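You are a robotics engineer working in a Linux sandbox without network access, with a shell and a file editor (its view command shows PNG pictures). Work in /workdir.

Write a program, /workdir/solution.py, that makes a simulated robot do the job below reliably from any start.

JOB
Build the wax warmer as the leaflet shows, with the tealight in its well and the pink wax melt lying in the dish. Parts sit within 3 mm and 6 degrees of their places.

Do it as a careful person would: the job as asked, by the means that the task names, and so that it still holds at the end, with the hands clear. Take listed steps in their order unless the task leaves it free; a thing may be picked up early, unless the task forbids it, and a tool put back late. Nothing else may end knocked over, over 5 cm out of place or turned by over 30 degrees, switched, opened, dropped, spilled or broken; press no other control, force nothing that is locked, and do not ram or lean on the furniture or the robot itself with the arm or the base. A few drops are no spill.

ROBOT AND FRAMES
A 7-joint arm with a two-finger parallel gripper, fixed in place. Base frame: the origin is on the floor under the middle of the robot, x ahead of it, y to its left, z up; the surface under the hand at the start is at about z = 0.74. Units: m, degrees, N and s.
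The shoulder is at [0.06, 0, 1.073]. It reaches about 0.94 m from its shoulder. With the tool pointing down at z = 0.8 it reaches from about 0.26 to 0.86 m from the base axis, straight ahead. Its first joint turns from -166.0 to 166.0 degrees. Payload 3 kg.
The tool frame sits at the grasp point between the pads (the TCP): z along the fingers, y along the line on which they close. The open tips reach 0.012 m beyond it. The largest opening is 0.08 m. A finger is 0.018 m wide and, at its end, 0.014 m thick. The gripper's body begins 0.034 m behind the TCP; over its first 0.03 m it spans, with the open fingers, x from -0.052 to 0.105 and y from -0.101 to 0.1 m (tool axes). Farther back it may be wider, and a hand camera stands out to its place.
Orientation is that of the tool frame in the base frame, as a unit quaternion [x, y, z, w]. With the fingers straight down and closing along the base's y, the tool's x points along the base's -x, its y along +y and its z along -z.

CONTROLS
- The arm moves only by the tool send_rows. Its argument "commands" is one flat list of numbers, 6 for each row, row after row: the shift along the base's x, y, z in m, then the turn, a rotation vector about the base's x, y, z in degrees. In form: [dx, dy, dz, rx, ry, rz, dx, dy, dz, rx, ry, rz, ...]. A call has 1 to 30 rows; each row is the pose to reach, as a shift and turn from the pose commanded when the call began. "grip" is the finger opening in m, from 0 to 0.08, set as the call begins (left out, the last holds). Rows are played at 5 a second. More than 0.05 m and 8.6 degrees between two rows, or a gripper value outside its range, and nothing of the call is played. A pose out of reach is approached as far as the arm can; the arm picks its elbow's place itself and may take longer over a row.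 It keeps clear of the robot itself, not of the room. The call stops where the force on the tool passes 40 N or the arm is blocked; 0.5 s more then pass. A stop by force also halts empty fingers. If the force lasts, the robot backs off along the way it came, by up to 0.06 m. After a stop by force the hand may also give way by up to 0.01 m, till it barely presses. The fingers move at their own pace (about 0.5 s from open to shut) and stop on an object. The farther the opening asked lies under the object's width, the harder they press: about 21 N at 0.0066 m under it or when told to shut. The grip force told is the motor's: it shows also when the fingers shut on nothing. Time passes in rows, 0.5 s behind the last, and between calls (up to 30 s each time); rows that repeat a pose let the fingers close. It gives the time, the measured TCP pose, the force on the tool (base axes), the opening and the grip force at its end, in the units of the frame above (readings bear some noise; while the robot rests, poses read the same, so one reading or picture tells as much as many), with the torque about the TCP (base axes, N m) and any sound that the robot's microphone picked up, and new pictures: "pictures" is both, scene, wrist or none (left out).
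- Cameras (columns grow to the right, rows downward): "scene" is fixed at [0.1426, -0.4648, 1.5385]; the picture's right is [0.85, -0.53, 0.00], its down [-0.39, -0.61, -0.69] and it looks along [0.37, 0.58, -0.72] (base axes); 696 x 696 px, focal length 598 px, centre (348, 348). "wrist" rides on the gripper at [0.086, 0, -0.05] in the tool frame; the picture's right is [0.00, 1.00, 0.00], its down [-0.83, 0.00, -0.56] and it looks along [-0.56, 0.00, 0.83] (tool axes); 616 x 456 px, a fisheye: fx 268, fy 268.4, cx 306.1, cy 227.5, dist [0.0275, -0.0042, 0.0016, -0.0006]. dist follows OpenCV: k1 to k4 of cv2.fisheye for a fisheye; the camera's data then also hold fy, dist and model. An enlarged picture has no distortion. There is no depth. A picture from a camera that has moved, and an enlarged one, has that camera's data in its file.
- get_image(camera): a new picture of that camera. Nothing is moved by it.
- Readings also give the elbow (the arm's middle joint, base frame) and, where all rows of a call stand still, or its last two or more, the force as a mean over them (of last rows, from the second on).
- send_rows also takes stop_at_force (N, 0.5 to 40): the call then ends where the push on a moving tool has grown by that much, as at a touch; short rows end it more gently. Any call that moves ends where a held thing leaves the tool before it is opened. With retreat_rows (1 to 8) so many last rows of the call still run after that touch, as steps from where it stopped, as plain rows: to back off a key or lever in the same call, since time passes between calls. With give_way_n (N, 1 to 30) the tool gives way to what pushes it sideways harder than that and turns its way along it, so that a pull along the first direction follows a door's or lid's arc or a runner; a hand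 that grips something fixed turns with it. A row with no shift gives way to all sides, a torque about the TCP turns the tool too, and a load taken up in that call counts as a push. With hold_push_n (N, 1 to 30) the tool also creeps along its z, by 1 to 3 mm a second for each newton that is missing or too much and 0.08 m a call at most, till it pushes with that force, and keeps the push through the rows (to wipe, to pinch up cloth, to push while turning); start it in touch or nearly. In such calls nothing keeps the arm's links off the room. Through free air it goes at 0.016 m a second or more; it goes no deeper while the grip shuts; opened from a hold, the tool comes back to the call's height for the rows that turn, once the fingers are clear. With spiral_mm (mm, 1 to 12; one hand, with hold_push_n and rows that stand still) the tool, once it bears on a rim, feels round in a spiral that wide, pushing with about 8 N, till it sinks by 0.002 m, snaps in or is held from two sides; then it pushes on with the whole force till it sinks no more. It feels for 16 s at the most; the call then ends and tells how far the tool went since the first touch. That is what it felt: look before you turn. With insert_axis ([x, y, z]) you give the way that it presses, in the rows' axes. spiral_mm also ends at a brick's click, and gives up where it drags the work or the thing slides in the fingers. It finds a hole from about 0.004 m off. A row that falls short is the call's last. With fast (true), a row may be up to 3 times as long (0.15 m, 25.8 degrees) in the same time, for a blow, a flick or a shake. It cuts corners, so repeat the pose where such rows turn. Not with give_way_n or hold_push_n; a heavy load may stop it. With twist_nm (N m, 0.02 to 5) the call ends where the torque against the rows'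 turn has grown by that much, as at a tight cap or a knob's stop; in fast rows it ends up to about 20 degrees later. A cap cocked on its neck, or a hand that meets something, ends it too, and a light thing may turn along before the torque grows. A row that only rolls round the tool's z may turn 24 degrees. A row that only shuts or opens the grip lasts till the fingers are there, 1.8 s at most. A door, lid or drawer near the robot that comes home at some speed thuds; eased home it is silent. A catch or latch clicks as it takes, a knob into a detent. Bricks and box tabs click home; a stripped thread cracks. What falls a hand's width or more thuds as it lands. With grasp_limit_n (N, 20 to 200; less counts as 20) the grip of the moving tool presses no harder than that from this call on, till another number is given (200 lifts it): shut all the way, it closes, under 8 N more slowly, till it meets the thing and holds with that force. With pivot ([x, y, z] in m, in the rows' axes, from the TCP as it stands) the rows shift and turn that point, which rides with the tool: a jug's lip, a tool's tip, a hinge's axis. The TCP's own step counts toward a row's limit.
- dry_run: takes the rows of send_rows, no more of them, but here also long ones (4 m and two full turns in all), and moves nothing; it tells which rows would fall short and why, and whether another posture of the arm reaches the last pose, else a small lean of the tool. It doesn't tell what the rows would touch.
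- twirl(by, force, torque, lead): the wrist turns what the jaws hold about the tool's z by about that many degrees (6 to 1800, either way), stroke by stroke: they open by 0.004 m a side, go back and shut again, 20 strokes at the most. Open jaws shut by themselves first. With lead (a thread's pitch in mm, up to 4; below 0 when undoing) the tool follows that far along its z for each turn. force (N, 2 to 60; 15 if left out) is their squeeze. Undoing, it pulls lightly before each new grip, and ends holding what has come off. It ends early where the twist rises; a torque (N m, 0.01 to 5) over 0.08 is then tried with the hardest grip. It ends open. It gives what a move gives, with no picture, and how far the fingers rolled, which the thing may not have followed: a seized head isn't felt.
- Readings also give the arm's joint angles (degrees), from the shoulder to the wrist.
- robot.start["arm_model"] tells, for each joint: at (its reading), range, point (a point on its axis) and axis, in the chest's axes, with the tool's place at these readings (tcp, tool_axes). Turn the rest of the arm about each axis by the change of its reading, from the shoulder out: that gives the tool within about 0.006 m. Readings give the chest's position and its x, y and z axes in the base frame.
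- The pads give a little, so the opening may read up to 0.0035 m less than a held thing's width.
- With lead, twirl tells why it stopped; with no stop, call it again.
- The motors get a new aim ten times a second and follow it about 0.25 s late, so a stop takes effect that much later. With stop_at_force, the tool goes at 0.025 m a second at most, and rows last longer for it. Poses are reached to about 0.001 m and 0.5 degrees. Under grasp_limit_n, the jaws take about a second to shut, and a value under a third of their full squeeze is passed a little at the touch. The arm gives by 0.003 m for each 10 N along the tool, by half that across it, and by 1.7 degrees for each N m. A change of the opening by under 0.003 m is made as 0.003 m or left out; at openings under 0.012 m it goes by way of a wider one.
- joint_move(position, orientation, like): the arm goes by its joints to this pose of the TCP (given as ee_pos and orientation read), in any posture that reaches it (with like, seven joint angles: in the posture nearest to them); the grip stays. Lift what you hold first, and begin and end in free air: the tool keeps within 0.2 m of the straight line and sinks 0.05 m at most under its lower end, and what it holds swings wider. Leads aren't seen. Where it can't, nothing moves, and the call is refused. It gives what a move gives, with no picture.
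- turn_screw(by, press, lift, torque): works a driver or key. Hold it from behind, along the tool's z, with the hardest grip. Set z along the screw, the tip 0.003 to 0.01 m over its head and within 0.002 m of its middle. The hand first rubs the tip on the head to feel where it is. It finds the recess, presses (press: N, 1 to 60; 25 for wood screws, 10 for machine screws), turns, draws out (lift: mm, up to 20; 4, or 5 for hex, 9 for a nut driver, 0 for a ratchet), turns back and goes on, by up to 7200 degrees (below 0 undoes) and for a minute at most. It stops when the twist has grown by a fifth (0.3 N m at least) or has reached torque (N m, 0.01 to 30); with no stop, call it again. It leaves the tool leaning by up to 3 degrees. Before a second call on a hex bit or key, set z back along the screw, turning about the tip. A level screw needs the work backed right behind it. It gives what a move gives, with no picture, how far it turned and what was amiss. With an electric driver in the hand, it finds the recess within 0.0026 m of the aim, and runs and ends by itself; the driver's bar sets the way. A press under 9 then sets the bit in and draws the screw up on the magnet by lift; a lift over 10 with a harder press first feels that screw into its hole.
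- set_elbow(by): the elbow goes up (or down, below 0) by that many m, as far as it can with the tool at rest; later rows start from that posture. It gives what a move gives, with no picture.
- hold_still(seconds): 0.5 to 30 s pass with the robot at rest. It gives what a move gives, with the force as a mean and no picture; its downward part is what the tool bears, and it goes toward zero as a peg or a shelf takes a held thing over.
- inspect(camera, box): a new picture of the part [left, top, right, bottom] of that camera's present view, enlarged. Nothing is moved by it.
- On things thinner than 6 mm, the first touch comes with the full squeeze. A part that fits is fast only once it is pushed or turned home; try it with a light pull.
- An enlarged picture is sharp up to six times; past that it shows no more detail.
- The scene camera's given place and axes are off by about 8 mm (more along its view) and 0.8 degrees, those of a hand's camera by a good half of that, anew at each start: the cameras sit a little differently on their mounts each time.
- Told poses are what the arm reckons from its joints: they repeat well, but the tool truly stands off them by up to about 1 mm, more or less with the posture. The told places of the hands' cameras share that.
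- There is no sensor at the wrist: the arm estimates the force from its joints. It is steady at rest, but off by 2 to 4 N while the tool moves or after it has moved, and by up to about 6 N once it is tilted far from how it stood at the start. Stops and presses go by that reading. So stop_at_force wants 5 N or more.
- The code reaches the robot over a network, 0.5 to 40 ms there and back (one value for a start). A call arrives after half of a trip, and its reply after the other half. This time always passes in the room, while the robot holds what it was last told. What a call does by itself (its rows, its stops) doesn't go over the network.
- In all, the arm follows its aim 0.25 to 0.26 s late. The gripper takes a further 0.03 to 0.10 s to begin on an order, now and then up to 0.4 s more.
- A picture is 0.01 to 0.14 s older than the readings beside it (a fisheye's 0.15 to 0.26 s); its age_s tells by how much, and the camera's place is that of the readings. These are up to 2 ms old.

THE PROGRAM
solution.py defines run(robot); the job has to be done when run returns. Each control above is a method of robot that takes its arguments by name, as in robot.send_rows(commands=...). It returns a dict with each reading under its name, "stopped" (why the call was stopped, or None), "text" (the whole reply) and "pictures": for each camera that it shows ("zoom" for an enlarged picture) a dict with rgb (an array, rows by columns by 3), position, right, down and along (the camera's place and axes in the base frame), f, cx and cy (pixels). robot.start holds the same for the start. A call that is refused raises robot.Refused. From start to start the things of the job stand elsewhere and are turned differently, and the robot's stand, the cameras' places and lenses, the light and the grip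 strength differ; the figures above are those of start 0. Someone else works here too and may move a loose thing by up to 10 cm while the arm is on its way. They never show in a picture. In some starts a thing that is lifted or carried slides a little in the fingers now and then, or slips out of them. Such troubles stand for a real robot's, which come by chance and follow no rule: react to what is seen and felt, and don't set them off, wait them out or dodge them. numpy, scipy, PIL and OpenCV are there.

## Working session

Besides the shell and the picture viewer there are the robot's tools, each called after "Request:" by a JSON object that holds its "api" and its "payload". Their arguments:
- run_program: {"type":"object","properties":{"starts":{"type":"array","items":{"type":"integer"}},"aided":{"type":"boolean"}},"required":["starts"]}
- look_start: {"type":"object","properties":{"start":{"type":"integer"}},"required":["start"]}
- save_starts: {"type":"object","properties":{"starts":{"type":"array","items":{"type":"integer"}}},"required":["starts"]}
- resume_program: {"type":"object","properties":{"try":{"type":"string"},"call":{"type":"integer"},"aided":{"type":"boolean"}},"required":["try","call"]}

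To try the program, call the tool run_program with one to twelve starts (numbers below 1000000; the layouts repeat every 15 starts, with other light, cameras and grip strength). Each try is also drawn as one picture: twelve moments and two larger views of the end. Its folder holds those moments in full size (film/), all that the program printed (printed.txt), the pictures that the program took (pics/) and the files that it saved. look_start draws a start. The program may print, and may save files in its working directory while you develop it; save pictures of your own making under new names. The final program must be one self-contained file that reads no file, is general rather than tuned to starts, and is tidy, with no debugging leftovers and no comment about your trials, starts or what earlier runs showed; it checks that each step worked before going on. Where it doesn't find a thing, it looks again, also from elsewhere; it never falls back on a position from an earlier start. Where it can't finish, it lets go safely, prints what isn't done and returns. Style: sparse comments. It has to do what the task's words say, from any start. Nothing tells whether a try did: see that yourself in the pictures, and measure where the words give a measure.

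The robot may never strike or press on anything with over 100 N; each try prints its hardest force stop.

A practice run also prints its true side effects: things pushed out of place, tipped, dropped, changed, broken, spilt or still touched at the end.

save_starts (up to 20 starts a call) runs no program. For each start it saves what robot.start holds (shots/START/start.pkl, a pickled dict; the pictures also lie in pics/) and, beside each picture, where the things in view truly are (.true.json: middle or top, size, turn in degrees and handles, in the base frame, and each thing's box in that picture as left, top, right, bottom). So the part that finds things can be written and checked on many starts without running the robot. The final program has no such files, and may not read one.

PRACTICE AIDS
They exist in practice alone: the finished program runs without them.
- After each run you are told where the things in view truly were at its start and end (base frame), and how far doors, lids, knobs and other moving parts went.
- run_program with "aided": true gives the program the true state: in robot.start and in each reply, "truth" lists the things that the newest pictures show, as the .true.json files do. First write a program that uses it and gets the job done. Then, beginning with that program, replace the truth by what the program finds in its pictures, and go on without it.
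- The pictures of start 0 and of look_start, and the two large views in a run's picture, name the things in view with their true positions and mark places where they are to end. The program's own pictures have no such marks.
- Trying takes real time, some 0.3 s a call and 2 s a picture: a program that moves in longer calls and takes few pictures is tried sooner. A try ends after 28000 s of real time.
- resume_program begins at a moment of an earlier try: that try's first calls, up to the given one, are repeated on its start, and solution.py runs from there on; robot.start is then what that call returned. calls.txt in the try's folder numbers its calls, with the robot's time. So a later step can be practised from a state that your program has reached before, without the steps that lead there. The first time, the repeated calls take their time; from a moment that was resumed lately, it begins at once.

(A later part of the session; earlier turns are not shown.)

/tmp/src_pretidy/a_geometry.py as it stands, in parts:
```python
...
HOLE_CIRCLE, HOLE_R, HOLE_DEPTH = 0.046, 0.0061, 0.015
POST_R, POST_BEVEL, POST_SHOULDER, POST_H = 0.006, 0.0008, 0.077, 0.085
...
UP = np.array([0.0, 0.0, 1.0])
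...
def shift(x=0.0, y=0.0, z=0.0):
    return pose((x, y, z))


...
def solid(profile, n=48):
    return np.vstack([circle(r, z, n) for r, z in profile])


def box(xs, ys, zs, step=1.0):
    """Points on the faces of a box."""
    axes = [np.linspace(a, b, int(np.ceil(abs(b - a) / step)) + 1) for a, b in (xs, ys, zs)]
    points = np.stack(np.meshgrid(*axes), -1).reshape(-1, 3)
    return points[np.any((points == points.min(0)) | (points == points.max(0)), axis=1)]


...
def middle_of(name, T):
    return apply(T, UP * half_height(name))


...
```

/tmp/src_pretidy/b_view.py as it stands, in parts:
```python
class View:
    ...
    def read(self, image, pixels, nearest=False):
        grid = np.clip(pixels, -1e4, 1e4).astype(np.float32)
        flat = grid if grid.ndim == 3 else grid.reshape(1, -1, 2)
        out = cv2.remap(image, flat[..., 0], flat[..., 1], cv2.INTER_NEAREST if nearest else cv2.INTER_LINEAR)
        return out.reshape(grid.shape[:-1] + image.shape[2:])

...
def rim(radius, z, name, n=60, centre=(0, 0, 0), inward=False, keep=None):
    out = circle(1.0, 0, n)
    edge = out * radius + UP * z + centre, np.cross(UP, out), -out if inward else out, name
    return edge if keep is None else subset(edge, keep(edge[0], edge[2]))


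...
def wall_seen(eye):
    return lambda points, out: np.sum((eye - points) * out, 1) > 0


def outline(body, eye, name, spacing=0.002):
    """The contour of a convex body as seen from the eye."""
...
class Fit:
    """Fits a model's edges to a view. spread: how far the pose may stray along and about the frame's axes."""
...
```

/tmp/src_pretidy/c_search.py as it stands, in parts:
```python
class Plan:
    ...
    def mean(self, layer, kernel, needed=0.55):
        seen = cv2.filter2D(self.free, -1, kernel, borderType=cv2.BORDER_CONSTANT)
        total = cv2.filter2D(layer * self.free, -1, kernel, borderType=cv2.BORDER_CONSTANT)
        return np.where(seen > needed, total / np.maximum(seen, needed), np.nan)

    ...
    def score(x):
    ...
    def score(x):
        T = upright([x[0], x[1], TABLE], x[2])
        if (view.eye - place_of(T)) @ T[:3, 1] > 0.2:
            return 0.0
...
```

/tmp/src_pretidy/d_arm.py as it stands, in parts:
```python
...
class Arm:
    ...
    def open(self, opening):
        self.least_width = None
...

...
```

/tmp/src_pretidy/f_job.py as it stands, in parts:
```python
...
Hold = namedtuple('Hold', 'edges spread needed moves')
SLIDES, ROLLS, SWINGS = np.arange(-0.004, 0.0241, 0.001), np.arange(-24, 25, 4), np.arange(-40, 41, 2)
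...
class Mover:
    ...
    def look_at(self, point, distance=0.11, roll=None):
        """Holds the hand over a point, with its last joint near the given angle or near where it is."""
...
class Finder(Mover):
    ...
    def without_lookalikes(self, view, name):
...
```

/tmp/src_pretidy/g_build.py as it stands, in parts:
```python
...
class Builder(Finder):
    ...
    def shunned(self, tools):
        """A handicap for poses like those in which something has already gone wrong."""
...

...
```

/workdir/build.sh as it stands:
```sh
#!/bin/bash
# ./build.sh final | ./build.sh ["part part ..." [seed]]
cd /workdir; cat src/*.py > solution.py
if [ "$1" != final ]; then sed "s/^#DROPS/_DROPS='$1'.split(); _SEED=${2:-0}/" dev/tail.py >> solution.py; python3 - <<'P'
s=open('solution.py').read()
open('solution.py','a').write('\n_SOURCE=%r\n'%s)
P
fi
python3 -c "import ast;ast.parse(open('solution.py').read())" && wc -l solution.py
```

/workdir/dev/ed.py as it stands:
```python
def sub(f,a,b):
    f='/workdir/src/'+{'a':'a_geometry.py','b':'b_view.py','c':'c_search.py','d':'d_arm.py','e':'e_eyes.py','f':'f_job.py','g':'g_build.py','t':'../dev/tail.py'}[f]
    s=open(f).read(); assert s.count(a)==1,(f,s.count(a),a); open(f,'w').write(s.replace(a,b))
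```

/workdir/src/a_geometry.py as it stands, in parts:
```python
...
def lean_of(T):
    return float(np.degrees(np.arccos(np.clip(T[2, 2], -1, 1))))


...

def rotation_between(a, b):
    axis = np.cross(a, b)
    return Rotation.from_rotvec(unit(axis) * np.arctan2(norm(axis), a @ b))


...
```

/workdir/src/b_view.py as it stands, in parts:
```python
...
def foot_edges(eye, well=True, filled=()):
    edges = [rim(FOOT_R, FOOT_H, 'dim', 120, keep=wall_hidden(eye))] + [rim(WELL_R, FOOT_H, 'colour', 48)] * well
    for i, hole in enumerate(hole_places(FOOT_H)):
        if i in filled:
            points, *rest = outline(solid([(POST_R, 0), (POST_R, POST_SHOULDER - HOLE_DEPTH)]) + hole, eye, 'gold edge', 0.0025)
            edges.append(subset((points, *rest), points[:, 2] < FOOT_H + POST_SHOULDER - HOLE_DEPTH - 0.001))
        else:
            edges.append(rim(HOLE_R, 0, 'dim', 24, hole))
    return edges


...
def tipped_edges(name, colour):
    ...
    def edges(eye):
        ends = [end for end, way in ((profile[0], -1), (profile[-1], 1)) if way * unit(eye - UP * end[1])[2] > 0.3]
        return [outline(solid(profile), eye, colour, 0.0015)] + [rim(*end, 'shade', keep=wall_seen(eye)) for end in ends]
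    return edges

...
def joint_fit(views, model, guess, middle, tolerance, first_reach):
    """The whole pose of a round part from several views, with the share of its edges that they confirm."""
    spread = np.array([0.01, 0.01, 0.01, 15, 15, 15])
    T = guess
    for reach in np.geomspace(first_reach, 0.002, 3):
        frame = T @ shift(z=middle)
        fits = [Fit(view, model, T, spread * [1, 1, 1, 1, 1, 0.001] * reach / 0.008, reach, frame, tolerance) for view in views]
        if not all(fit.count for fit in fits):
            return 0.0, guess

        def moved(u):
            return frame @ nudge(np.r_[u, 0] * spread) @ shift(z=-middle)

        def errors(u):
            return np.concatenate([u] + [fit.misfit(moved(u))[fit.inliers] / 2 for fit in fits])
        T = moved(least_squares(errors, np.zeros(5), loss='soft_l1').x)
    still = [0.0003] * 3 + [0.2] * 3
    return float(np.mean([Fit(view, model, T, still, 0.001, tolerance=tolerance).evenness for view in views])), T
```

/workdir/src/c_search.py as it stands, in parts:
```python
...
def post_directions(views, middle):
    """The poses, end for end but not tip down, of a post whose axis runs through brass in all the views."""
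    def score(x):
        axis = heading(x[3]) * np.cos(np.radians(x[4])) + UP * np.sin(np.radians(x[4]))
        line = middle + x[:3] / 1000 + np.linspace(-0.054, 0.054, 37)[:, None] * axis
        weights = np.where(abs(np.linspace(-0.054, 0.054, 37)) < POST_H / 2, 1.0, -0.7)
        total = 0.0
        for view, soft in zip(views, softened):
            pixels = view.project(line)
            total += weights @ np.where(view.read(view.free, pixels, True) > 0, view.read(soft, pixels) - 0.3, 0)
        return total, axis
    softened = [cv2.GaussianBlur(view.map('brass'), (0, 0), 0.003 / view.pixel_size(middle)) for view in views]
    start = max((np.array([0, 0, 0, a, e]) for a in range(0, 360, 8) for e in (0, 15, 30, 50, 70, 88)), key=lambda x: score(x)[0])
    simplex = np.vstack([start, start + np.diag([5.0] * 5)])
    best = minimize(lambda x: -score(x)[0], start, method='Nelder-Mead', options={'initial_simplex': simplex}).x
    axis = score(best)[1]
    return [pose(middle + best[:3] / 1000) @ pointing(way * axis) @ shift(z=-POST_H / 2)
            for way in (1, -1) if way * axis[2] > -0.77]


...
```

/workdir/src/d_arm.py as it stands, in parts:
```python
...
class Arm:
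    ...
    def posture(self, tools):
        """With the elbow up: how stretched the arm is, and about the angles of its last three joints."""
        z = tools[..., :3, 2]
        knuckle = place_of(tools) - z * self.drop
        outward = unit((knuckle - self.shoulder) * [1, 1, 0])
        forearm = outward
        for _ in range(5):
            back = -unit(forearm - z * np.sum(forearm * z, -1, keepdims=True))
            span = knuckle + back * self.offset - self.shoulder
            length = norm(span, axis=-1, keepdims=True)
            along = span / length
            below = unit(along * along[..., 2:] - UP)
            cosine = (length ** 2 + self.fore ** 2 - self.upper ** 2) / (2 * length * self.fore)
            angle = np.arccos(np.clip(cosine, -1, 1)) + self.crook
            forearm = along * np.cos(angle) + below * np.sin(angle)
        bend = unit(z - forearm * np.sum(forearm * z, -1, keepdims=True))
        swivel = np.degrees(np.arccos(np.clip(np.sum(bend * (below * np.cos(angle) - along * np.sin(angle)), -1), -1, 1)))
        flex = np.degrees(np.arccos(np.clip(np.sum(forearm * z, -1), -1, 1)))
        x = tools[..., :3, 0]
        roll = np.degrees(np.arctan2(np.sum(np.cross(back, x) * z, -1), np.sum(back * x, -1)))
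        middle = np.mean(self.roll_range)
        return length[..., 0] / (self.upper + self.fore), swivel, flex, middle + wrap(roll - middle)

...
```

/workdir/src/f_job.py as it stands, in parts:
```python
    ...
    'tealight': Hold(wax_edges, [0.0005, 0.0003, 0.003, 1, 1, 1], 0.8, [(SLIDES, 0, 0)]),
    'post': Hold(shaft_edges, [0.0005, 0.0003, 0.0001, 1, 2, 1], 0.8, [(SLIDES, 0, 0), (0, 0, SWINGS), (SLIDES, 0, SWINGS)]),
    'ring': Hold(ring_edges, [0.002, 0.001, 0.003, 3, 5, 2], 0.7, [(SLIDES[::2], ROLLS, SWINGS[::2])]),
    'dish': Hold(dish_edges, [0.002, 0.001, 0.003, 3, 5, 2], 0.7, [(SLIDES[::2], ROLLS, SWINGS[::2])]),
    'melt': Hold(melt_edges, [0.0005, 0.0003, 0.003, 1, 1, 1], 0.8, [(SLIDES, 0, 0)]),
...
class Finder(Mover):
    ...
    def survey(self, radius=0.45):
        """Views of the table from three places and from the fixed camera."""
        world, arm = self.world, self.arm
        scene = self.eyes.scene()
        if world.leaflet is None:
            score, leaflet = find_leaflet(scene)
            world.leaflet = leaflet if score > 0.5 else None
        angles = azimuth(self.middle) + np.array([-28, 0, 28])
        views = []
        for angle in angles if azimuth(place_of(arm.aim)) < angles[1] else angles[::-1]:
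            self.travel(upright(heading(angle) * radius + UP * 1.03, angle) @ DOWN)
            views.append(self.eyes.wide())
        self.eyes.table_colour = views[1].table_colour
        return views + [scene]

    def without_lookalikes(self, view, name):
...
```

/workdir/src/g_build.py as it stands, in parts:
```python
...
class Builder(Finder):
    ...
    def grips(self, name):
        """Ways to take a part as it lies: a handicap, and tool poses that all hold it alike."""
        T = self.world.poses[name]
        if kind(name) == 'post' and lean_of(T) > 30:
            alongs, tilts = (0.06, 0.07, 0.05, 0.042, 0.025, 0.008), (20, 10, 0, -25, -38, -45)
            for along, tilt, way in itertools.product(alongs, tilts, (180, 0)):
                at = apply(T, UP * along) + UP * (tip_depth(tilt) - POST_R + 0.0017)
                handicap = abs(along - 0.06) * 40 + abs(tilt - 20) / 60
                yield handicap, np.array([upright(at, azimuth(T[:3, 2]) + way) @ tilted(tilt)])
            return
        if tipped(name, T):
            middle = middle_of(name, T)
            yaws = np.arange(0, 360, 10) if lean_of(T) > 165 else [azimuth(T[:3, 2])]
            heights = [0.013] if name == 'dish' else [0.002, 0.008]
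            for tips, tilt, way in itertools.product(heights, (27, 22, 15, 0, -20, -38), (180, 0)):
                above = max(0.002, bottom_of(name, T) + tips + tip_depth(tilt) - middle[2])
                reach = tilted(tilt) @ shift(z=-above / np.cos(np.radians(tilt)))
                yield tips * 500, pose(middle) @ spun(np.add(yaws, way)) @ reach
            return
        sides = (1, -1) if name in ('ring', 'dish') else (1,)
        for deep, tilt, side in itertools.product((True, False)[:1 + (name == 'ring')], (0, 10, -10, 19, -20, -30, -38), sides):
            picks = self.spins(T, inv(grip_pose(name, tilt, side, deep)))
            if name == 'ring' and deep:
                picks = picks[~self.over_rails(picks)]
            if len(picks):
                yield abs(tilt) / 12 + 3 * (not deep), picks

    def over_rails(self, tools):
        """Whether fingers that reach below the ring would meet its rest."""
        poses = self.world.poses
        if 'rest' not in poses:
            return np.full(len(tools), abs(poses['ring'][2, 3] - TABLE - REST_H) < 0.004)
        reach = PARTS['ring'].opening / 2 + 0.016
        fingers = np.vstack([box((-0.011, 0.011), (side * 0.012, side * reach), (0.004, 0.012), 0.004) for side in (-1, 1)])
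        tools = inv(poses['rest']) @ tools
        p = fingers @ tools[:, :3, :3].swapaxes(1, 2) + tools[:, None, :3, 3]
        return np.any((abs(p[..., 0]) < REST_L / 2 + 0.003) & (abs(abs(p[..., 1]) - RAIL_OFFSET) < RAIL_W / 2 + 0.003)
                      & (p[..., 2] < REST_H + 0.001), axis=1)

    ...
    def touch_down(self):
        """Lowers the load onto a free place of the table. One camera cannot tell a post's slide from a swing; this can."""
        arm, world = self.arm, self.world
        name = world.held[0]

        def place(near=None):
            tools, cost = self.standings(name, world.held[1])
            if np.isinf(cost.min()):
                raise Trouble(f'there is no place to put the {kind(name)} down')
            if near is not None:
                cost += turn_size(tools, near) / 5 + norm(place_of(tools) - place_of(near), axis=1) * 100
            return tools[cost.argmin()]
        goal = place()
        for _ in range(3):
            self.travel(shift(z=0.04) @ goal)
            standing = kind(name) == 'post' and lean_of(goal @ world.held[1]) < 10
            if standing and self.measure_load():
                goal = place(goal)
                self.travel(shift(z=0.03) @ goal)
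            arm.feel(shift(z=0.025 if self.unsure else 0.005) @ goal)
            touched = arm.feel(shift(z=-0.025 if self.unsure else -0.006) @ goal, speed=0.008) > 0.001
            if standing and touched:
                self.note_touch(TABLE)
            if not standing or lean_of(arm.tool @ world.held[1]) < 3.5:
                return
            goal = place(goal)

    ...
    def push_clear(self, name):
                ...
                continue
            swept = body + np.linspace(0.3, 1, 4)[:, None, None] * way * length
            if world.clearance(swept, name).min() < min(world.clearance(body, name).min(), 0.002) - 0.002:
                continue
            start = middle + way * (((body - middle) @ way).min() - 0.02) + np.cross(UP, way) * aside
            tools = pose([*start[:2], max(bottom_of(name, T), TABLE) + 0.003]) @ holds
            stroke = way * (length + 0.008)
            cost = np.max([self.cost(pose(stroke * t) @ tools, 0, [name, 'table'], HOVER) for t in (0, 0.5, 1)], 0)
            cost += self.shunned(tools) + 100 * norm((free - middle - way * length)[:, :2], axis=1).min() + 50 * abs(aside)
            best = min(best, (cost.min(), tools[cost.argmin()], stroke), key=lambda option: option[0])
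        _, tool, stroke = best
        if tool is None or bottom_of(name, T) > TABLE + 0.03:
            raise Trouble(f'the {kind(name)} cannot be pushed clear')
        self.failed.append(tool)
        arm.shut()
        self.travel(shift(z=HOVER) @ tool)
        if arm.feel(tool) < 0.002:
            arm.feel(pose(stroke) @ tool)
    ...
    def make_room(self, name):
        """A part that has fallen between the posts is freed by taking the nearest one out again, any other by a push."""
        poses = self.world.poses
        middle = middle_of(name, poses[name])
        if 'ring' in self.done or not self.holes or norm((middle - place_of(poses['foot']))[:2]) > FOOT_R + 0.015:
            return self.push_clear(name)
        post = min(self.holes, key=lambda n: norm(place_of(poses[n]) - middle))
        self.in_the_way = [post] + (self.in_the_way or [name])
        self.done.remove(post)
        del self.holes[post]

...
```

```bash
cd /workdir && python3 - <<'P'
exec(open('dev/ed.py').read())
sub('b', """            points, *rest = outline(solid([(POST_R, 0), (POST_R, POST_SHOULDER - HOLE_DEPTH)]) + hole, eye, 'gold edge', 0.0025)
""", """            shaft = solid([(POST_R, 0), (POST_R, POST_SHOULDER - HOLE_DEPTH)]) + hole
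            points, *rest = outline(shaft, eye, 'gold edge', 0.0025)
""")
sub('b', """        return [outline(solid(profile), eye, colour, 0.0015)] + [rim(*end, 'shade', keep=wall_seen(eye)) for end in ends]
""", """        rims = [rim(*end, 'shade', keep=wall_seen(eye)) for end in ends]
        return [outline(solid(profile), eye, colour, 0.0015)] + rims
""")
sub('b', """        frame = T @ shift(z=middle)
        fits = [Fit(view, model, T, spread * [1, 1, 1, 1, 1, 0.001] * reach / 0.008, reach, frame, tolerance) for view in views]
""", """        frame, stray = T @ shift(z=middle), spread * [1, 1, 1, 1, 1, 0.001] * reach / 0.008
        fits = [Fit(view, model, T, stray, reach, frame, tolerance) for view in views]
""")
sub('c', """    start = max((np.array([0, 0, 0, a, e]) for a in range(0, 360, 8) for e in (0, 15, 30, 50, 70, 88)), key=lambda x: score(x)[0])
""", """    trials = [np.array([0, 0, 0, a, e]) for a in range(0, 360, 8) for e in (0, 15, 30, 50, 70, 88)]
    start = max(trials, key=lambda x: score(x)[0])
""")
sub('d', """        swivel = np.degrees(np.arccos(np.clip(np.sum(bend * (below * np.cos(angle) - along * np.sin(angle)), -1), -1, 1)))
        flex = np.degrees(np.arccos(np.clip(np.sum(forearm * z, -1), -1, 1)))
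""", """        swivel = angle_between(bend, below * np.cos(angle) - along * np.sin(angle))
        flex = angle_between(forearm, z)
""")
sub('a', """def rotation_between(a, b):
""", """def angle_between(a, b):
    return np.degrees(np.arccos(np.clip(np.sum(a * b, -1), -1, 1)))


def rotation_between(a, b):
""")
sub('a', """    return float(np.degrees(np.arccos(np.clip(T[2, 2], -1, 1))))
""", """    return float(angle_between(T[:3, 2], UP))
""")
sub('f', """    'post': Hold(shaft_edges, [0.0005, 0.0003, 0.0001, 1, 2, 1], 0.8, [(SLIDES, 0, 0), (0, 0, SWINGS), (SLIDES, 0, SWINGS)]),
""", """    'post': Hold(shaft_edges, [0.0005, 0.0003, 0.0001, 1, 2, 1], 0.8,
                 [(SLIDES, 0, 0), (0, 0, SWINGS), (SLIDES, 0, SWINGS)]),
""")
sub('f', """        views = []
        for first in (True, False):
            roll = self.arm.roll
            self.look_at(middle_of(name, T), 0.14, None if first else roll - 110 * np.sign(roll - np.mean(self.arm.roll_range)))
            views.append(self.without_lookalikes(look(), name))
        return views
""", """        arm, views, roll = self.arm, [], None
        for _ in range(2):
            self.look_at(middle_of(name, T), 0.14, roll)
            views.append(self.without_lookalikes(look(), name))
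            roll = arm.roll - 110 * np.sign(arm.roll - np.mean(arm.roll_range))
        return views
""")
sub('g', """        for deep, tilt, side in itertools.product((True, False)[:1 + (name == 'ring')], (0, 10, -10, 19, -20, -30, -38), sides):
""", """        depths = (True, False) if name == 'ring' else (True,)
        for deep, tilt, side in itertools.product(depths, (0, 10, -10, 19, -20, -30, -38), sides):
""")
sub('g', """        fingers = np.vstack([box((-0.011, 0.011), (side * 0.012, side * reach), (0.004, 0.012), 0.004) for side in (-1, 1)])
""", """        fingers = np.vstack([box((-0.011, 0.011), (side * 0.012, side * reach), (0.004, 0.012), 0.004)
                             for side in (-1, 1)])
""")
sub('g', '''"""Lowers the load onto a free place of the table. One camera cannot tell a post's slide from a swing; this can."""''',
 '''"""Lowers the load onto a free place of the table; the touch also tells a post's slide from a swing."""''')
sub('g', """            cost += self.shunned(tools) + 100 * norm((free - middle - way * length)[:, :2], axis=1).min() + 50 * abs(aside)
""", """            still_to_go = norm((free - middle - way * length)[:, :2], axis=1).min()
            cost += self.shunned(tools) + 100 * still_to_go + 50 * abs(aside)
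""")
sub('g', '''"""A part that has fallen between the posts is freed by taking the nearest one out again, any other by a push."""''',
 '''"""Frees a part that lies between the posts by taking the nearest post out again, any other by a push."""''')
P
./build.sh "tealight post2 ring dish melt" 3 && awk 'length>120 {print FILENAME":"FNR": "length}' src/*.py; cat dev/tail.py | head -120; cat dev/rec.sh
```

```text
2240 solution.py


# ---- development tracing ----
import pickle as _pk, sys as _sys, traceback as _tb, time as _time
np.set_printoptions(precision=1, suppress=True, linewidth=200)
_LOG=[]; _FITS=[]; _TRACE=[]; _print=print
def _say(*a): _flush(); _TRACE.append(' '.join(str(x) for x in a))
def print(*a): _say('SAID',*a); _print(*a)
def _mm(T): return '%s lean %.1f yaw %.0f'%(place_of(T)*1e3,lean_of(T),yaw_of(T))
def _things(r):
    t=r.get('truth')
    return [] if not t else (t['things'] if isinstance(t,dict) else t)
_NAMES={'warmer foot':'foot','tealight':'tealight','dish ring':'ring','wax dish':'dish','wax melt':'melt','post holder':'holder','brass post':'post'}
_H=dict(foot=.022,tealight=.016,ring=.006,dish=.029,melt=.017,holder=.022,post=.085)
def _png(a): return cv2.imencode('.png',np.asarray(a))[1].tobytes()
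class _Rec:
    def __init__(s,r): s.r=r; s.start=r.start; s.Refused=r.Refused; s.keep('start',{},r.start); s.truth={t['name']:t for t in _things(r.start)}; s.p=r.start['ee_pos']
    def keep(s,n,k,rep):
        c=dict(rep); c['pictures']={a:dict(p,rgb=_png(p['rgb'])) for a,p in rep.get('pictures',{}).items()}
        for p in rep.get('pictures',{}).values(): p['call']=len(_LOG)
        _LOG.append((n,k,c))
    def __getattr__(s,n):
        f=getattr(s.r,n)
        def g(**k):
            if n=='send_rows' and _HOOK and 'stop_at_force' not in k and len(k['commands'])>=48:
                R=np.reshape(k['commands'],(-1,6)); j=max(1,min(len(R)-3,int(_HOOK.pop()*len(R))))
                f(commands=R[:j].ravel().tolist()); f(commands=(R[j:j+2]-R[j-1]).ravel().tolist(),grip=min(.08,s.w+_OPEN[0])); rep=f(commands=[0.]*18,grip=0.); rep['stopped']='dropped on purpose'; _say('DROP on purpose row',j,len(R))
            else: rep=f(**k)
            s.keep(n,k,rep); s.w=rep.get('grip_width',.08) if 'grip_width' in rep else getattr(s,'__dict__').get('w',.08)
            for t in _things(rep):
                if t['name']=='brass post' or n=='send_rows': continue
                o=s.truth.get(t['name']); s.truth[t['name']]=t
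                if o and (norm(np.subtract(o['centre'],t['centre']))>.003 or abs(wrap(o['yaw']-t['yaw']))>4) and norm(np.subtract(t['centre'],s.p))>.09 and t['name']!='ring rest': _say('  MOVED',t['name'],o['centre'],t['centre'],o['yaw'],t['yaw'],t['tilt'])
            s.p=rep.get('ee_pos',s.p)
            if 'wrist_force' in rep and n not in('inspect','get_image'):
                o={a:b for a,b in k.items() if a not in('commands','insert_axis')}
                ex=[l for l in rep['text'].split('\n') if l.split(':')[0] not in('time','ee_pos','orientation','wrist_force','ft_torque','grip_width','finger_force','joint angles','elbow','chest position','chest axes',"joints allow a turn about the tool's z of") and 'mean' not in l and not l.startswith('truth')]
                _say('  #%d t%.0f %s'%(len(_LOG)-1,rep['time'],'rows%d'%(len(k['commands'])//6) if 'commands' in k else n),o or '',np.array(rep['ee_pos'])*1e3,'F',np.array(rep['wrist_force']),'w%.1f'%(rep['grip_width']*1e3),' | '.join(ex).replace('the force on the tool changed by as much as was asked','force').replace("; the commanded pose now lies on the row's line, as far along as the tool got",'').replace('; the commanded pose is now the measured one','')[:300])
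            return rep
        return g
_view0=View.__init__
def _view(s,picture,*a,**k): _view0(s,picture,*a,**k); s.call=picture.get('call',0)
View.__init__=_view
_fit0=Fit.__init__
def _fit(s,view,model,guess,*a,**k):
    _fit0(s,view,model,guess,*a,**k)
    fr_=_sys._getframe(1); who=fr_.f_code.co_name
    while 'name' not in fr_.f_locals and (fr_.f_code.co_name.startswith('<') or fr_.f_code.co_name in ('fit','best_fit')): fr_=fr_.f_back
    who=fr_.f_code.co_name
    while 'name' not in fr_.f_locals and fr_.f_code.co_name!='calibrate' and fr_.f_back: fr_=fr_.f_back
    nm=kind(fr_.f_locals.get('name','foot'))
    if who=='measure_post_end' and guess[2,3]<.7625: nm='foot'
    fr=a[2] if who=='measure_load' else None
    rel=' d%s'%((place_of(s.T)-place_of(guess))*1e3) if fr is None else ' inhand d%s r%s'%((place_of(inv(fr)@s.T)-place_of(inv(fr)@guess))*1e3,Rotation.from_matrix((inv(fr)@s.T@inv(guess)@fr)[:3,:3]).as_rotvec(degrees=True))
    tr=[t for t in _things(_LOG[view.call][2]) if _NAMES.get(t['name'])==nm]; t=None
    if tr:
        c=apply(s.T,[0,0,_H[nm]/2]); t=min(tr,key=lambda t:norm(c-t['centre'])); rel+=' ERR%s tilt%s'%((c-t['centre'])*1e3,t['tilt'])
        if fr is not None: rel+=' TRUE%s'%((apply(inv(fr),t['centre'])-apply(inv(fr)@guess,[0,0,_H[nm]/2]))*1e3)
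    s.line=('    fit%d @%d %s %s %s q%.2f e%.2f n%d %s%s'%(len(_FITS),view.call,who,nm,'zoom' if view.dist is None else 'wide',s.quality,s.evenness,s.count,_mm(s.T),rel))
    _FITS.append(dict(call=view.call,name=nm,who=who,guess=guess,args=a,kw=k,T=s.T,camera=view.T,free=_png(view.free),colour=view.table_colour,q=s.quality,truth=t,
                      points=np.vstack([e[0] for e in model(apply(inv(s.T),view.eye))]),bad=s.pixels[~s.inliers] if s.count else []))
    _PEND.append(s)
Fit.__init__=_fit
_PEND=[]
def _flush():
    best={}
    for s in _PEND:
        key=(s.view.call,s.line.split()[3],s.line.split()[2]=='measure_load'); n=best.get(key,(0,None))
        best[key]=(n[0]+1,s if n[1] is None or getattr(s,'chosen',0) or (not getattr(n[1],'chosen',0) and (s.evenness>n[1].evenness+.1 if key[2] else s.count>n[1].count+3)) else n[1])
    _PEND.clear()
    for n,s in best.values(): _TRACE.append(s.line+(' x%d'%n if n>1 else ''))
_jf0=joint_fit
def joint_fit(views,model,guess,middle,*a):
    n=len(_PEND); m=len(_FITS); r=_jf0(views,model,guess,middle,*a); del _PEND[n:]; del _FITS[m:-2]
    c=apply(r[1],[0,0,middle]); tr=[t for v in views for t in _things(_LOG[v.call][2])]; t=min(tr,key=lambda t:norm(c-t['centre'])) if tr else None
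    if r[0]>.5: _say('    joint fit%d %.2f %s'%(len(_FITS)-2,r[0],_mm(r[1])),'' if t is None else '%s ERR%s tilt%s'%(t['name'],(c-t['centre'])*1e3,t['tilt']))
    return r
_tr0=Trouble.__init__
def _tr(s,*a): _tr0(s,*a); _say('TROUBLE',type(s).__name__,*a)
Trouble.__init__=_tr
def _wrap(cls,n):
    f=getattr(cls,n)
    def g(s,*a,**k):
        _say(n,*[x for x in a if isinstance(x,str) or isinstance(x,list) and x and isinstance(x[0],str)])
        r=f(s,*a,**k)
        if n=='take_stock': _say('   ',{a:[int(x) for x in place_of(T)*1e3] for a,T in s.world.poses.items()},'leaflet',None if s.world.leaflet is None else _mm(s.world.leaflet))
        if n=='calibrate': _say('    offset',s.eyes.offset*1e3,'mount',place_of(s.eyes.mount)*1e3,Rotation.from_matrix(s.eyes.mount[:3,:3]).as_rotvec(degrees=True)*10,_mm(s.world.poses['foot']))
        if n=='examine': _say('    examined',r,_mm(s.world.poses[a[0]]) if r else '')
        return r
    setattr(cls,n,g)
for _n in ('survey','take_stock','calibrate','find','pick','line_up','confirm','recover','put_down','examine','push_clear','slide_melt','touch_down','make_room'):
    if hasattr(Builder,_n): _wrap(Builder,_n)
_HOOK=[]; _OPEN=[.02]; _DROPS=[]; _RNG=[]
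_pick0=Builder.pick
def _pick(s,name):
    _pick0(s,name)
    if not _RNG: _RNG.append(np.random.default_rng(int(abs(_LOG[0][2]['pictures']['scene']['position'][0])*1e5)+_SEED))
    if name in _DROPS and not askew(s.grip): _DROPS.remove(name); _HOOK.append(_RNG[0].uniform(.25,1)); _OPEN[0]=.04 if name in('dish','ring') else .02
Builder.pick=_pick
_SEED=0
_inst0=Builder.install
def _inst(s,name):
    if 'stop_'+name in _DROPS: raise SystemExit
    _inst0(s,name)
Builder.install=_inst
#DROPS
_STATE=None
#STATE
if _STATE:
    def _cal(s):
        s.eyes.offset=np.array(_STATE['offset'])/1e3; s.eyes.mount=nudge(np.r_[np.array(_STATE['mount'])/1e3,np.array(_STATE['rot'])/10]); s.eyes.margin=.0012
        s.eyes.table_colour=_STATE['colour']; w=s.world; w.leaflet=np.array(_STATE['leaflet'])
        for k,T in _STATE['poses'].items(): w.poses[k]=np.array(T)
        for k in _STATE['done']:
            for h,T in s.seats(k).items():
                if kind(k)!='post' or gap(T,w.poses[k])<.01: w.put(k,T); assert s.sits_right(k),k; break
        for k in ORDER:
            if k not in s.done and kind(k)=='post' and k!=_STATE['lost']: w.parents[k]='holder'
        s.lost.add(_STATE['lost']); s.middle=np.array(_STATE['middle'])
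    Builder.calibrate=_cal; _ts=Builder.take_stock; Builder.take_stock=lambda s,v,n: v and _ts(s,v,n)
#!/bin/bash
# recovery digest
for d in "$@"; do for r in /workdir/runs/$d*; do echo "== ${r##*/} $(grep ^cpu $r/trace.txt)"; grep -E "MOVED|CRASH|TROUBLE|SAID|DROP|^survey|^put_down|^push_clear|^slide|^touch|^make_room|examined|sound|left the|blocked" $r/trace.txt | tail -n +2 | grep -v "Dropped it" | sed 's/  MOVED \(.*\) \[.*\] \(\[.*\]\) [-0-9.]* \(.*\)/  MOVED \1 \2 \3/; s/ on purpose row//; s/    examined/   ex/' | cut -c1-${W:-130} | uniq -c | sed 's/^ *1 //; s/^ *//' | head -${N:-40}; done; done
```

Request:
{"api": "run_program", "payload": {"starts": [60,61,62,63,64,65,66,67], "aided": true}}

```text
start 60: the program ran to its end; ended at 719 s after 440 calls; force stops 0; side effects: none; picture: runs/032_start60/film.png
truly, at the start (base frame, m): warmer foot middle [0.61, 0.127, 0.751], turned -4.0 degrees; brass post middle [0.613, 0.353, 0.788], turned -92.0 degrees; brass post middle [0.611, 0.308, 0.788], turned -92.0 degrees; brass post middle [0.61, 0.263, 0.788], turned -92.0 degrees; tealight middle [0.399, 0.253, 0.748], turned -8.0 degrees; dish ring middle [0.54, -0.022, 0.755], turned -88.0 degrees; wax dish middle [0.624, -0.265, 0.755], turned -76.0 degrees; wax melt middle [0.711, 0.237, 0.748], turned -39.0 degrees; ring rest middle [0.54, -0.022, 0.746], turned -108.0 degrees
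truly, at the end (base frame, m): warmer foot middle [0.61, 0.127, 0.751], turned -4.0 degrees; brass post middle [0.613, 0.353, 0.788], turned -92.0 degrees; brass post middle [0.399, 0.254, 0.746], turned 120.0 degrees; brass post middle [0.648, 0.101, 0.789], turned -139.0 degrees; tealight middle [0.61, 0.128, 0.764], turned -50.0 degrees; dish ring middle [0.54, -0.022, 0.755], turned -88.0 degrees; wax dish middle [0.624, -0.265, 0.755], turned -76.0 degrees; post holder middle [0.611, 0.308, 0.751], turned -92.0 degrees; ring rest middle [0.54, -0.022, 0.746], turned -108.0 degrees
Stopped: it slipped out of the fingers. Not set in: post2, post3, ring, dish, melt.

start 61: the program ran to its end; ended at 622 s after 408 calls; force stops 0; side effects: none; picture: runs/032_start61/film.png
truly, at the start (base frame, m): warmer foot middle [0.499, 0.612, 0.751], turned -40.0 degrees; brass post middle [0.31, 0.554, 0.788], turned -24.0 degrees; brass post middle [0.351, 0.536, 0.788], turned -24.0 degrees; brass post middle [0.392, 0.517, 0.788], turned -24.0 degrees; tealight middle [0.281, 0.698, 0.748], turned 176.0 degrees; dish ring middle [0.644, 0.466, 0.755], turned 2.0 degrees; wax dish middle [0.766, 0.357, 0.755], turned 133.0 degrees; wax melt middle [0.256, 0.808, 0.748], turned 23.0 degrees; post holder middle [0.351, 0.536, 0.751], turned -24.0 degrees
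truly, at the end (base frame, m): warmer foot middle [0.499, 0.612, 0.751], turned -40.0 degrees; brass post middle [0.515, 0.569, 0.789], turned 17.0 degrees; brass post middle [0.454, 0.62, 0.789], turned -167.0 degrees; brass post middle [0.529, 0.647, 0.789], turned -73.0 degrees; tealight middle [0.499, 0.612, 0.764], turned 156.0 degrees; dish ring middle [0.499, 0.612, 0.827], turned -40.0 degrees; wax dish middle [0.499, 0.612, 0.835], turned -105.0 degrees; wax melt middle [0.499, 0.613, 0.841], turned 9.0 degrees; post holder middle [0.351, 0.536, 0.751], turned -24.0 degrees; ring rest middle [0.635, 0.469, 0.746], turned -17.0 degrees; leaflet middle [0.78, 0.734, 0.873], turned -43.0 degrees

start 62: the program ran to its end; ended at 560 s after 370 calls; force stops 0; side effects: none; picture: runs/032_start62/film.png
truly, at the start (base frame, m): warmer foot middle [0.319, 0.53, 0.751], turned -140.0 degrees; brass post middle [0.271, 0.796, 0.788], turned -50.0 degrees; brass post middle [0.3, 0.762, 0.788], turned -50.0 degrees; brass post middle [0.328, 0.727, 0.788], turned -50.0 degrees; tealight middle [0.184, 0.727, 0.748], turned 137.0 degrees; dish ring middle [0.5, 0.429, 0.755], turned -24.0 degrees; wax dish middle [0.625, 0.303, 0.755], turned -50.0 degrees; wax melt middle [0.382, 0.662, 0.748], turned -135.0 degrees
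truly, at the end (base frame, m): warmer foot middle [0.319, 0.53, 0.751], turned -140.0 degrees; brass post middle [0.274, 0.522, 0.789], turned -99.0 degrees; brass post middle [0.348, 0.494, 0.789], turned 149.0 degrees; brass post middle [0.335, 0.573, 0.789], turned -60.0 degrees; tealight middle [0.318, 0.529, 0.764], turned 134.0 degrees; dish ring middle [0.319, 0.529, 0.827], turned -20.0 degrees; wax dish middle [0.319, 0.529, 0.835], turned -17.0 degrees; wax melt middle [0.32, 0.529, 0.841], turned -176.0 degrees; ring rest middle [0.5, 0.429, 0.746], turned -44.0 degrees; post holder middle [0.3, 0.762, 0.751], turned -50.0 degrees; leaflet middle [0.604, 0.793, 0.873], turned -43.0 degrees

start 63: the program ran to its end; ended at 319 s after 199 calls; force stops 0; side effects: none; picture: runs/032_start63/film.png
truly, at the start (base frame, m): warmer foot middle [0.566, 0.191, 0.751], turned 132.0 degrees; brass post middle [0.527, 0.427, 0.788], turned -123.0 degrees; brass post middle [0.502, 0.389, 0.788], turned -123.0 degrees; brass post middle [0.478, 0.351, 0.788], turned -123.0 degrees; tealight middle [0.681, 0.488, 0.748], turned -67.0 degrees; dish ring middle [0.609, -0.002, 0.755], turned -74.0 degrees; wax dish middle [0.58, -0.191, 0.755], turned 6.0 degrees; wax melt middle [0.651, 0.321, 0.748], turned 22.0 degrees; ring rest middle [0.609, -0.002, 0.746], turned -94.0 degrees
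truly, at the end (base frame, m): warmer foot middle [0.566, 0.191, 0.751], turned 132.0 degrees; brass post middle [0.527, 0.427, 0.788], turned -123.0 degrees; brass post middle [0.54, 0.363, 0.746], turned 170.0 degrees; brass post middle [0.61, 0.177, 0.789], turned -143.0 degrees; tealight middle [0.566, 0.192, 0.764], turned -26.0 degrees; dish ring middle [0.609, -0.002, 0.755], turned -74.0 degrees; wax dish middle [0.58, -0.191, 0.755], turned 6.0 degrees; wax melt middle [0.651, 0.321, 0.748], turned 22.0 degrees; post holder middle [0.502, 0.389, 0.751], turned -123.0 degrees; leaflet middle [0.891, 0.164, 0.873], turned -90.0 degrees; ring rest middle [0.609, -0.002, 0.746], turned -94.0 degrees
Stopped: the post cannot be reached. Not set in: post2, post3, ring, dish, melt.

start 64: the program ran to its end; ended at 633 s after 424 calls; force stops 0; side effects: none; picture: runs/032_start64/film.png
truly, at the start (base frame, m): warmer foot middle [0.557, 0.088, 0.751], turned -4.0 degrees; brass post middle [0.685, 0.293, 0.788], turned -81.0 degrees; brass post middle [0.692, 0.248, 0.788], turned -81.0 degrees; brass post middle [0.699, 0.204, 0.788], turned -81.0 degrees; tealight middle [0.699, 0.015, 0.748], turned 11.0 degrees; dish ring middle [0.52, -0.069, 0.755], turned -74.0 degrees; wax dish middle [0.609, -0.322, 0.755], turned 98.0 degrees; wax melt middle [0.511, 0.232, 0.748], turned -165.0 degrees; post holder middle [0.692, 0.248, 0.751], turned -81.0 degrees
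truly, at the end (base frame, m): warmer foot middle [0.558, 0.088, 0.751], turned -4.0 degrees; brass post middle [0.516, 0.068, 0.789], turned -90.0 degrees; brass post middle [0.596, 0.062, 0.789], turned -132.0 degrees; tealight middle [0.557, 0.089, 0.764], turned 35.0 degrees; dish ring middle [0.558, 0.088, 0.827], turned -124.0 degrees; wax dish middle [0.557, 0.088, 0.836], turned 139.0 degrees; wax melt middle [0.557, 0.088, 0.841], turned 146.0 degrees; ring rest middle [0.515, -0.069, 0.746], turned -93.0 degrees; post holder middle [0.692, 0.248, 0.751], turned -81.0 degrees; leaflet middle [0.897, 0.021, 0.873], turned -93.0 degrees

start 65: the program ran to its end; ended at 624 s after 409 calls; force stops 1, the hardest at 40 N; side effects: none; picture: runs/032_start65/film.png
truly, at the start (base frame, m): warmer foot middle [0.388, 0.668, 0.751], turned -151.0 degrees; brass post middle [0.168, 0.755, 0.788], turned -30.0 degrees; brass post middle [0.207, 0.732, 0.788], turned -30.0 degrees; brass post middle [0.245, 0.709, 0.788], turned -30.0 degrees; tealight middle [0.327, 0.822, 0.748], turned -170.0 degrees; dish ring middle [0.453, 0.476, 0.755], turned -3.0 degrees; wax dish middle [0.564, 0.293, 0.755], turned -102.0 degrees; wax melt middle [0.27, 0.549, 0.748], turned -54.0 degrees; ring rest middle [0.453, 0.476, 0.746], turned -23.0 degrees
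truly, at the end (base frame, m): warmer foot middle [0.389, 0.667, 0.751], turned -151.0 degrees; brass post middle [0.411, 0.626, 0.789], turned 19.0 degrees; brass post middle [0.343, 0.668, 0.789], turned 52.0 degrees; brass post middle [0.413, 0.706, 0.789], turned -60.0 degrees; tealight middle [0.39, 0.667, 0.764], turned 163.0 degrees; dish ring middle [0.389, 0.667, 0.827], turned 89.0 degrees; wax dish middle [0.389, 0.667, 0.835], turned -147.0 degrees; wax melt middle [0.388, 0.666, 0.841], turned -34.0 degrees; post holder middle [0.207, 0.732, 0.751], turned -30.0 degrees; ring rest middle [0.456, 0.474, 0.746], turned -23.0 degrees; leaflet middle [0.522, 0.906, 0.873], turned -56.0 degrees

start 66: the program ran to its end; ended at 487 s after 329 calls; force stops 0; side effects: none; picture: runs/032_start66/film.png
truly, at the start (base frame, m): warmer foot middle [0.625, 0.192, 0.751], turned 163.0 degrees; brass post middle [0.676, 0.411, 0.788], turned -124.0 degrees; brass post middle [0.651, 0.373, 0.788], turned -124.0 degrees; brass post middle [0.626, 0.336, 0.788], turned -124.0 degrees; tealight middle [0.75, 0.323, 0.748], turned 99.0 degrees; dish ring middle [0.536, -0.002, 0.755], turned -66.0 degrees; wax dish middle [0.823, -0.183, 0.755], turned 25.0 degrees; wax melt middle [0.428, 0.32, 0.748], turned -114.0 degrees; post holder middle [0.651, 0.373, 0.751], turned -124.0 degrees
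truly, at the end (base frame, m): warmer foot middle [0.625, 0.192, 0.751], turned 163.0 degrees; brass post middle [0.611, 0.148, 0.789], turned -83.0 degrees; brass post middle [0.593, 0.226, 0.79], turned 64.0 degrees; tealight middle [0.625, 0.193, 0.764], turned 71.0 degrees; dish ring middle [0.625, 0.192, 0.827], turned -77.0 degrees; wax dish middle [0.624, 0.192, 0.836], turned 58.0 degrees; wax melt middle [0.624, 0.193, 0.842], turned -132.0 degrees; post holder middle [0.651, 0.374, 0.751], turned -124.0 degrees; ring rest middle [0.53, -0.001, 0.746], turned -87.0 degrees; leaflet middle [0.919, 0.248, 0.873], turned -95.0 degrees

start 67: the program ran to its end; ended at 627 s after 405 calls; force stops 0; side effects: none; picture: runs/032_start67/film.png
truly, at the start (base frame, m): warmer foot middle [0.576, -0.024, 0.751], turned 78.0 degrees; brass post middle [0.635, 0.256, 0.788], turned -113.0 degrees; brass post middle [0.618, 0.215, 0.788], turned -113.0 degrees; brass post middle [0.6, 0.173, 0.788], turned -113.0 degrees; tealight middle [0.494, 0.122, 0.748], turned 150.0 degrees; dish ring middle [0.63, -0.237, 0.755], turned -63.0 degrees; wax dish middle [0.645, -0.461, 0.755], turned -57.0 degrees; wax melt middle [0.699, -0.001, 0.748], turned 44.0 degrees; ring rest middle [0.63, -0.237, 0.746], turned -83.0 degrees
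truly, at the end (base frame, m): warmer foot middle [0.576, -0.024, 0.751], turned 78.0 degrees; brass post middle [0.531, -0.015, 0.789], turned -153.0 degrees; brass post middle [0.59, -0.068, 0.789], turned 141.0 degrees; tealight middle [0.575, -0.024, 0.764], turned 125.0 degrees; dish ring middle [0.576, -0.024, 0.827], turned -42.0 degrees; wax dish middle [0.575, -0.025, 0.835], turned -24.0 degrees; wax melt middle [0.575, -0.024, 0.841], turned 63.0 degrees; ring rest middle [0.63, -0.235, 0.746], turned -82.0 degrees; post holder middle [0.617, 0.215, 0.751], turned -113.0 degrees; leaflet middle [0.911, -0.098, 0.873], turned -98.0 degrees
```

```bash
cd /workdir && N=60 dev/rec.sh 032_start60 032_start63
```

```text
== 032_start60 cpu 89 calls 437
DROP 12 18
MOVED tealight [0.59, 0.139, 0.77] -41.0 0
ex True [589.7 138.8 762. ] lean 0.0 yaw -91
touch_down
#77 t128 rows15  [399.3 253.2 866.4] F [1.1 2.4 1.1] w0.0 stopped in row 13: the held thing left the tool
ex True [410.6 248.  746. ] lean 90.0 yaw 141
put_down
touch_down
ex True [399.7 253.4 740. ] lean 0.0 yaw 0
DROP 10 15
ex True [627.  167.7 778.1] lean 90.0 yaw -92
put_down
touch_down
ex True [435.1 275.3 746. ] lean 90.0 yaw -150
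put_down
touch_down
ex True [435.7 274.8 746. ] lean 90.0 yaw -150
put_down
touch_down
ex True [436.4 274.7 746. ] lean 90.0 yaw -151
put_down
touch_down
ex True [436.6 274.8 746. ] lean 90.0 yaw -151
put_down
touch_down
ex True [435.5 274.1 746. ] lean 90.0 yaw -150
put_down
touch_down
ex True [435.6 275.5 746. ] lean 90.0 yaw -150
put_down
touch_down
ex True [435.6 275.  746. ] lean 90.0 yaw -150
put_down
touch_down
ex True [436.  274.7 746. ] lean 90.0 yaw -150
put_down
touch_down
ex True [435.2 274.6 746. ] lean 90.0 yaw -150
put_down
touch_down
ex True [435.7 274.9 746. ] lean 90.0 yaw -150
put_down
touch_down
ex True [435.7 275.2 746. ] lean 90.0 yaw -150
put_down
touch_down
ex True [435.4 275.  746. ] lean 90.0 yaw -150
put_down
touch_down
SAID Stopped: it slipped out of the fingers. Not set in: post2, post3, ring, dish, melt.
== 032_start63 cpu 54 calls 196
DROP 17 20
MOVED tealight [0.566, 0.192, 0.764] -26.0 0
ex True [565.8 190.9 757.3] lean 0.0 yaw -172
DROP 7 15
ex True [532.3 320.3 746. ] lean 90.0 yaw 80
TROUBLE Hemmed the post cannot be reached
make_room post2
push_clear post2
TROUBLE Trouble the post cannot be pushed clear
ex True [532.2 320.5 746. ] lean 90.0 yaw 80
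TROUBLE Hemmed the post cannot be reached
make_room post2
push_clear post2
TROUBLE Trouble the post cannot be pushed clear
ex True [532.1 320.5 746. ] lean 90.0 yaw 80
TROUBLE Hemmed the post cannot be reached
make_room post2
push_clear post2
TROUBLE Trouble the post cannot be pushed clear
ex True [532.  320.3 746. ] lean 90.0 yaw 80
TROUBLE Hemmed the post cannot be reached
make_room post2
push_clear post2
TROUBLE Trouble the post cannot be pushed clear
ex True [532.2 320.3 746. ] lean 90.0 yaw 80
TROUBLE Hemmed the post cannot be reached
make_room post2
push_clear post2
TROUBLE Trouble the post cannot be pushed clear
ex True [532.  320.2 746. ] lean 90.0 yaw 80
TROUBLE Hemmed the post cannot be reached
make_room post2
push_clear post2
TROUBLE Trouble the post cannot be pushed clear
ex True [532.2 320.4 746. ] lean 90.0 yaw 80
TROUBLE Hemmed the post cannot be reached
make_room post2
push_clear post2
TROUBLE Trouble the post cannot be pushed clear
ex True [532.1 320.3 746. ] lean 90.0 yaw 80
TROUBLE Hemmed the post cannot be reached
make_room post2
push_clear post2
TROUBLE Trouble the post cannot be pushed clear
ex True [532.  320.5 746. ] lean 90.0 yaw 80
TROUBLE Hemmed the post cannot be reached
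make_room post2
push_clear post2
TROUBLE Trouble the post cannot be pushed clear
ex True [532.2 320.5 746. ] lean 90.0 yaw 80
TROUBLE Hemmed the post cannot be reached
make_room post2
push_clear post2
TROUBLE Trouble the post cannot be pushed clear
ex True [532.1 320.6 746. ] lean 90.0 yaw 80
TROUBLE Hemmed the post cannot be reached
make_room post2
push_clear post2
TROUBLE Trouble the post cannot be pushed clear
ex True [532.1 320.3 746. ] lean 90.0 yaw 80
```

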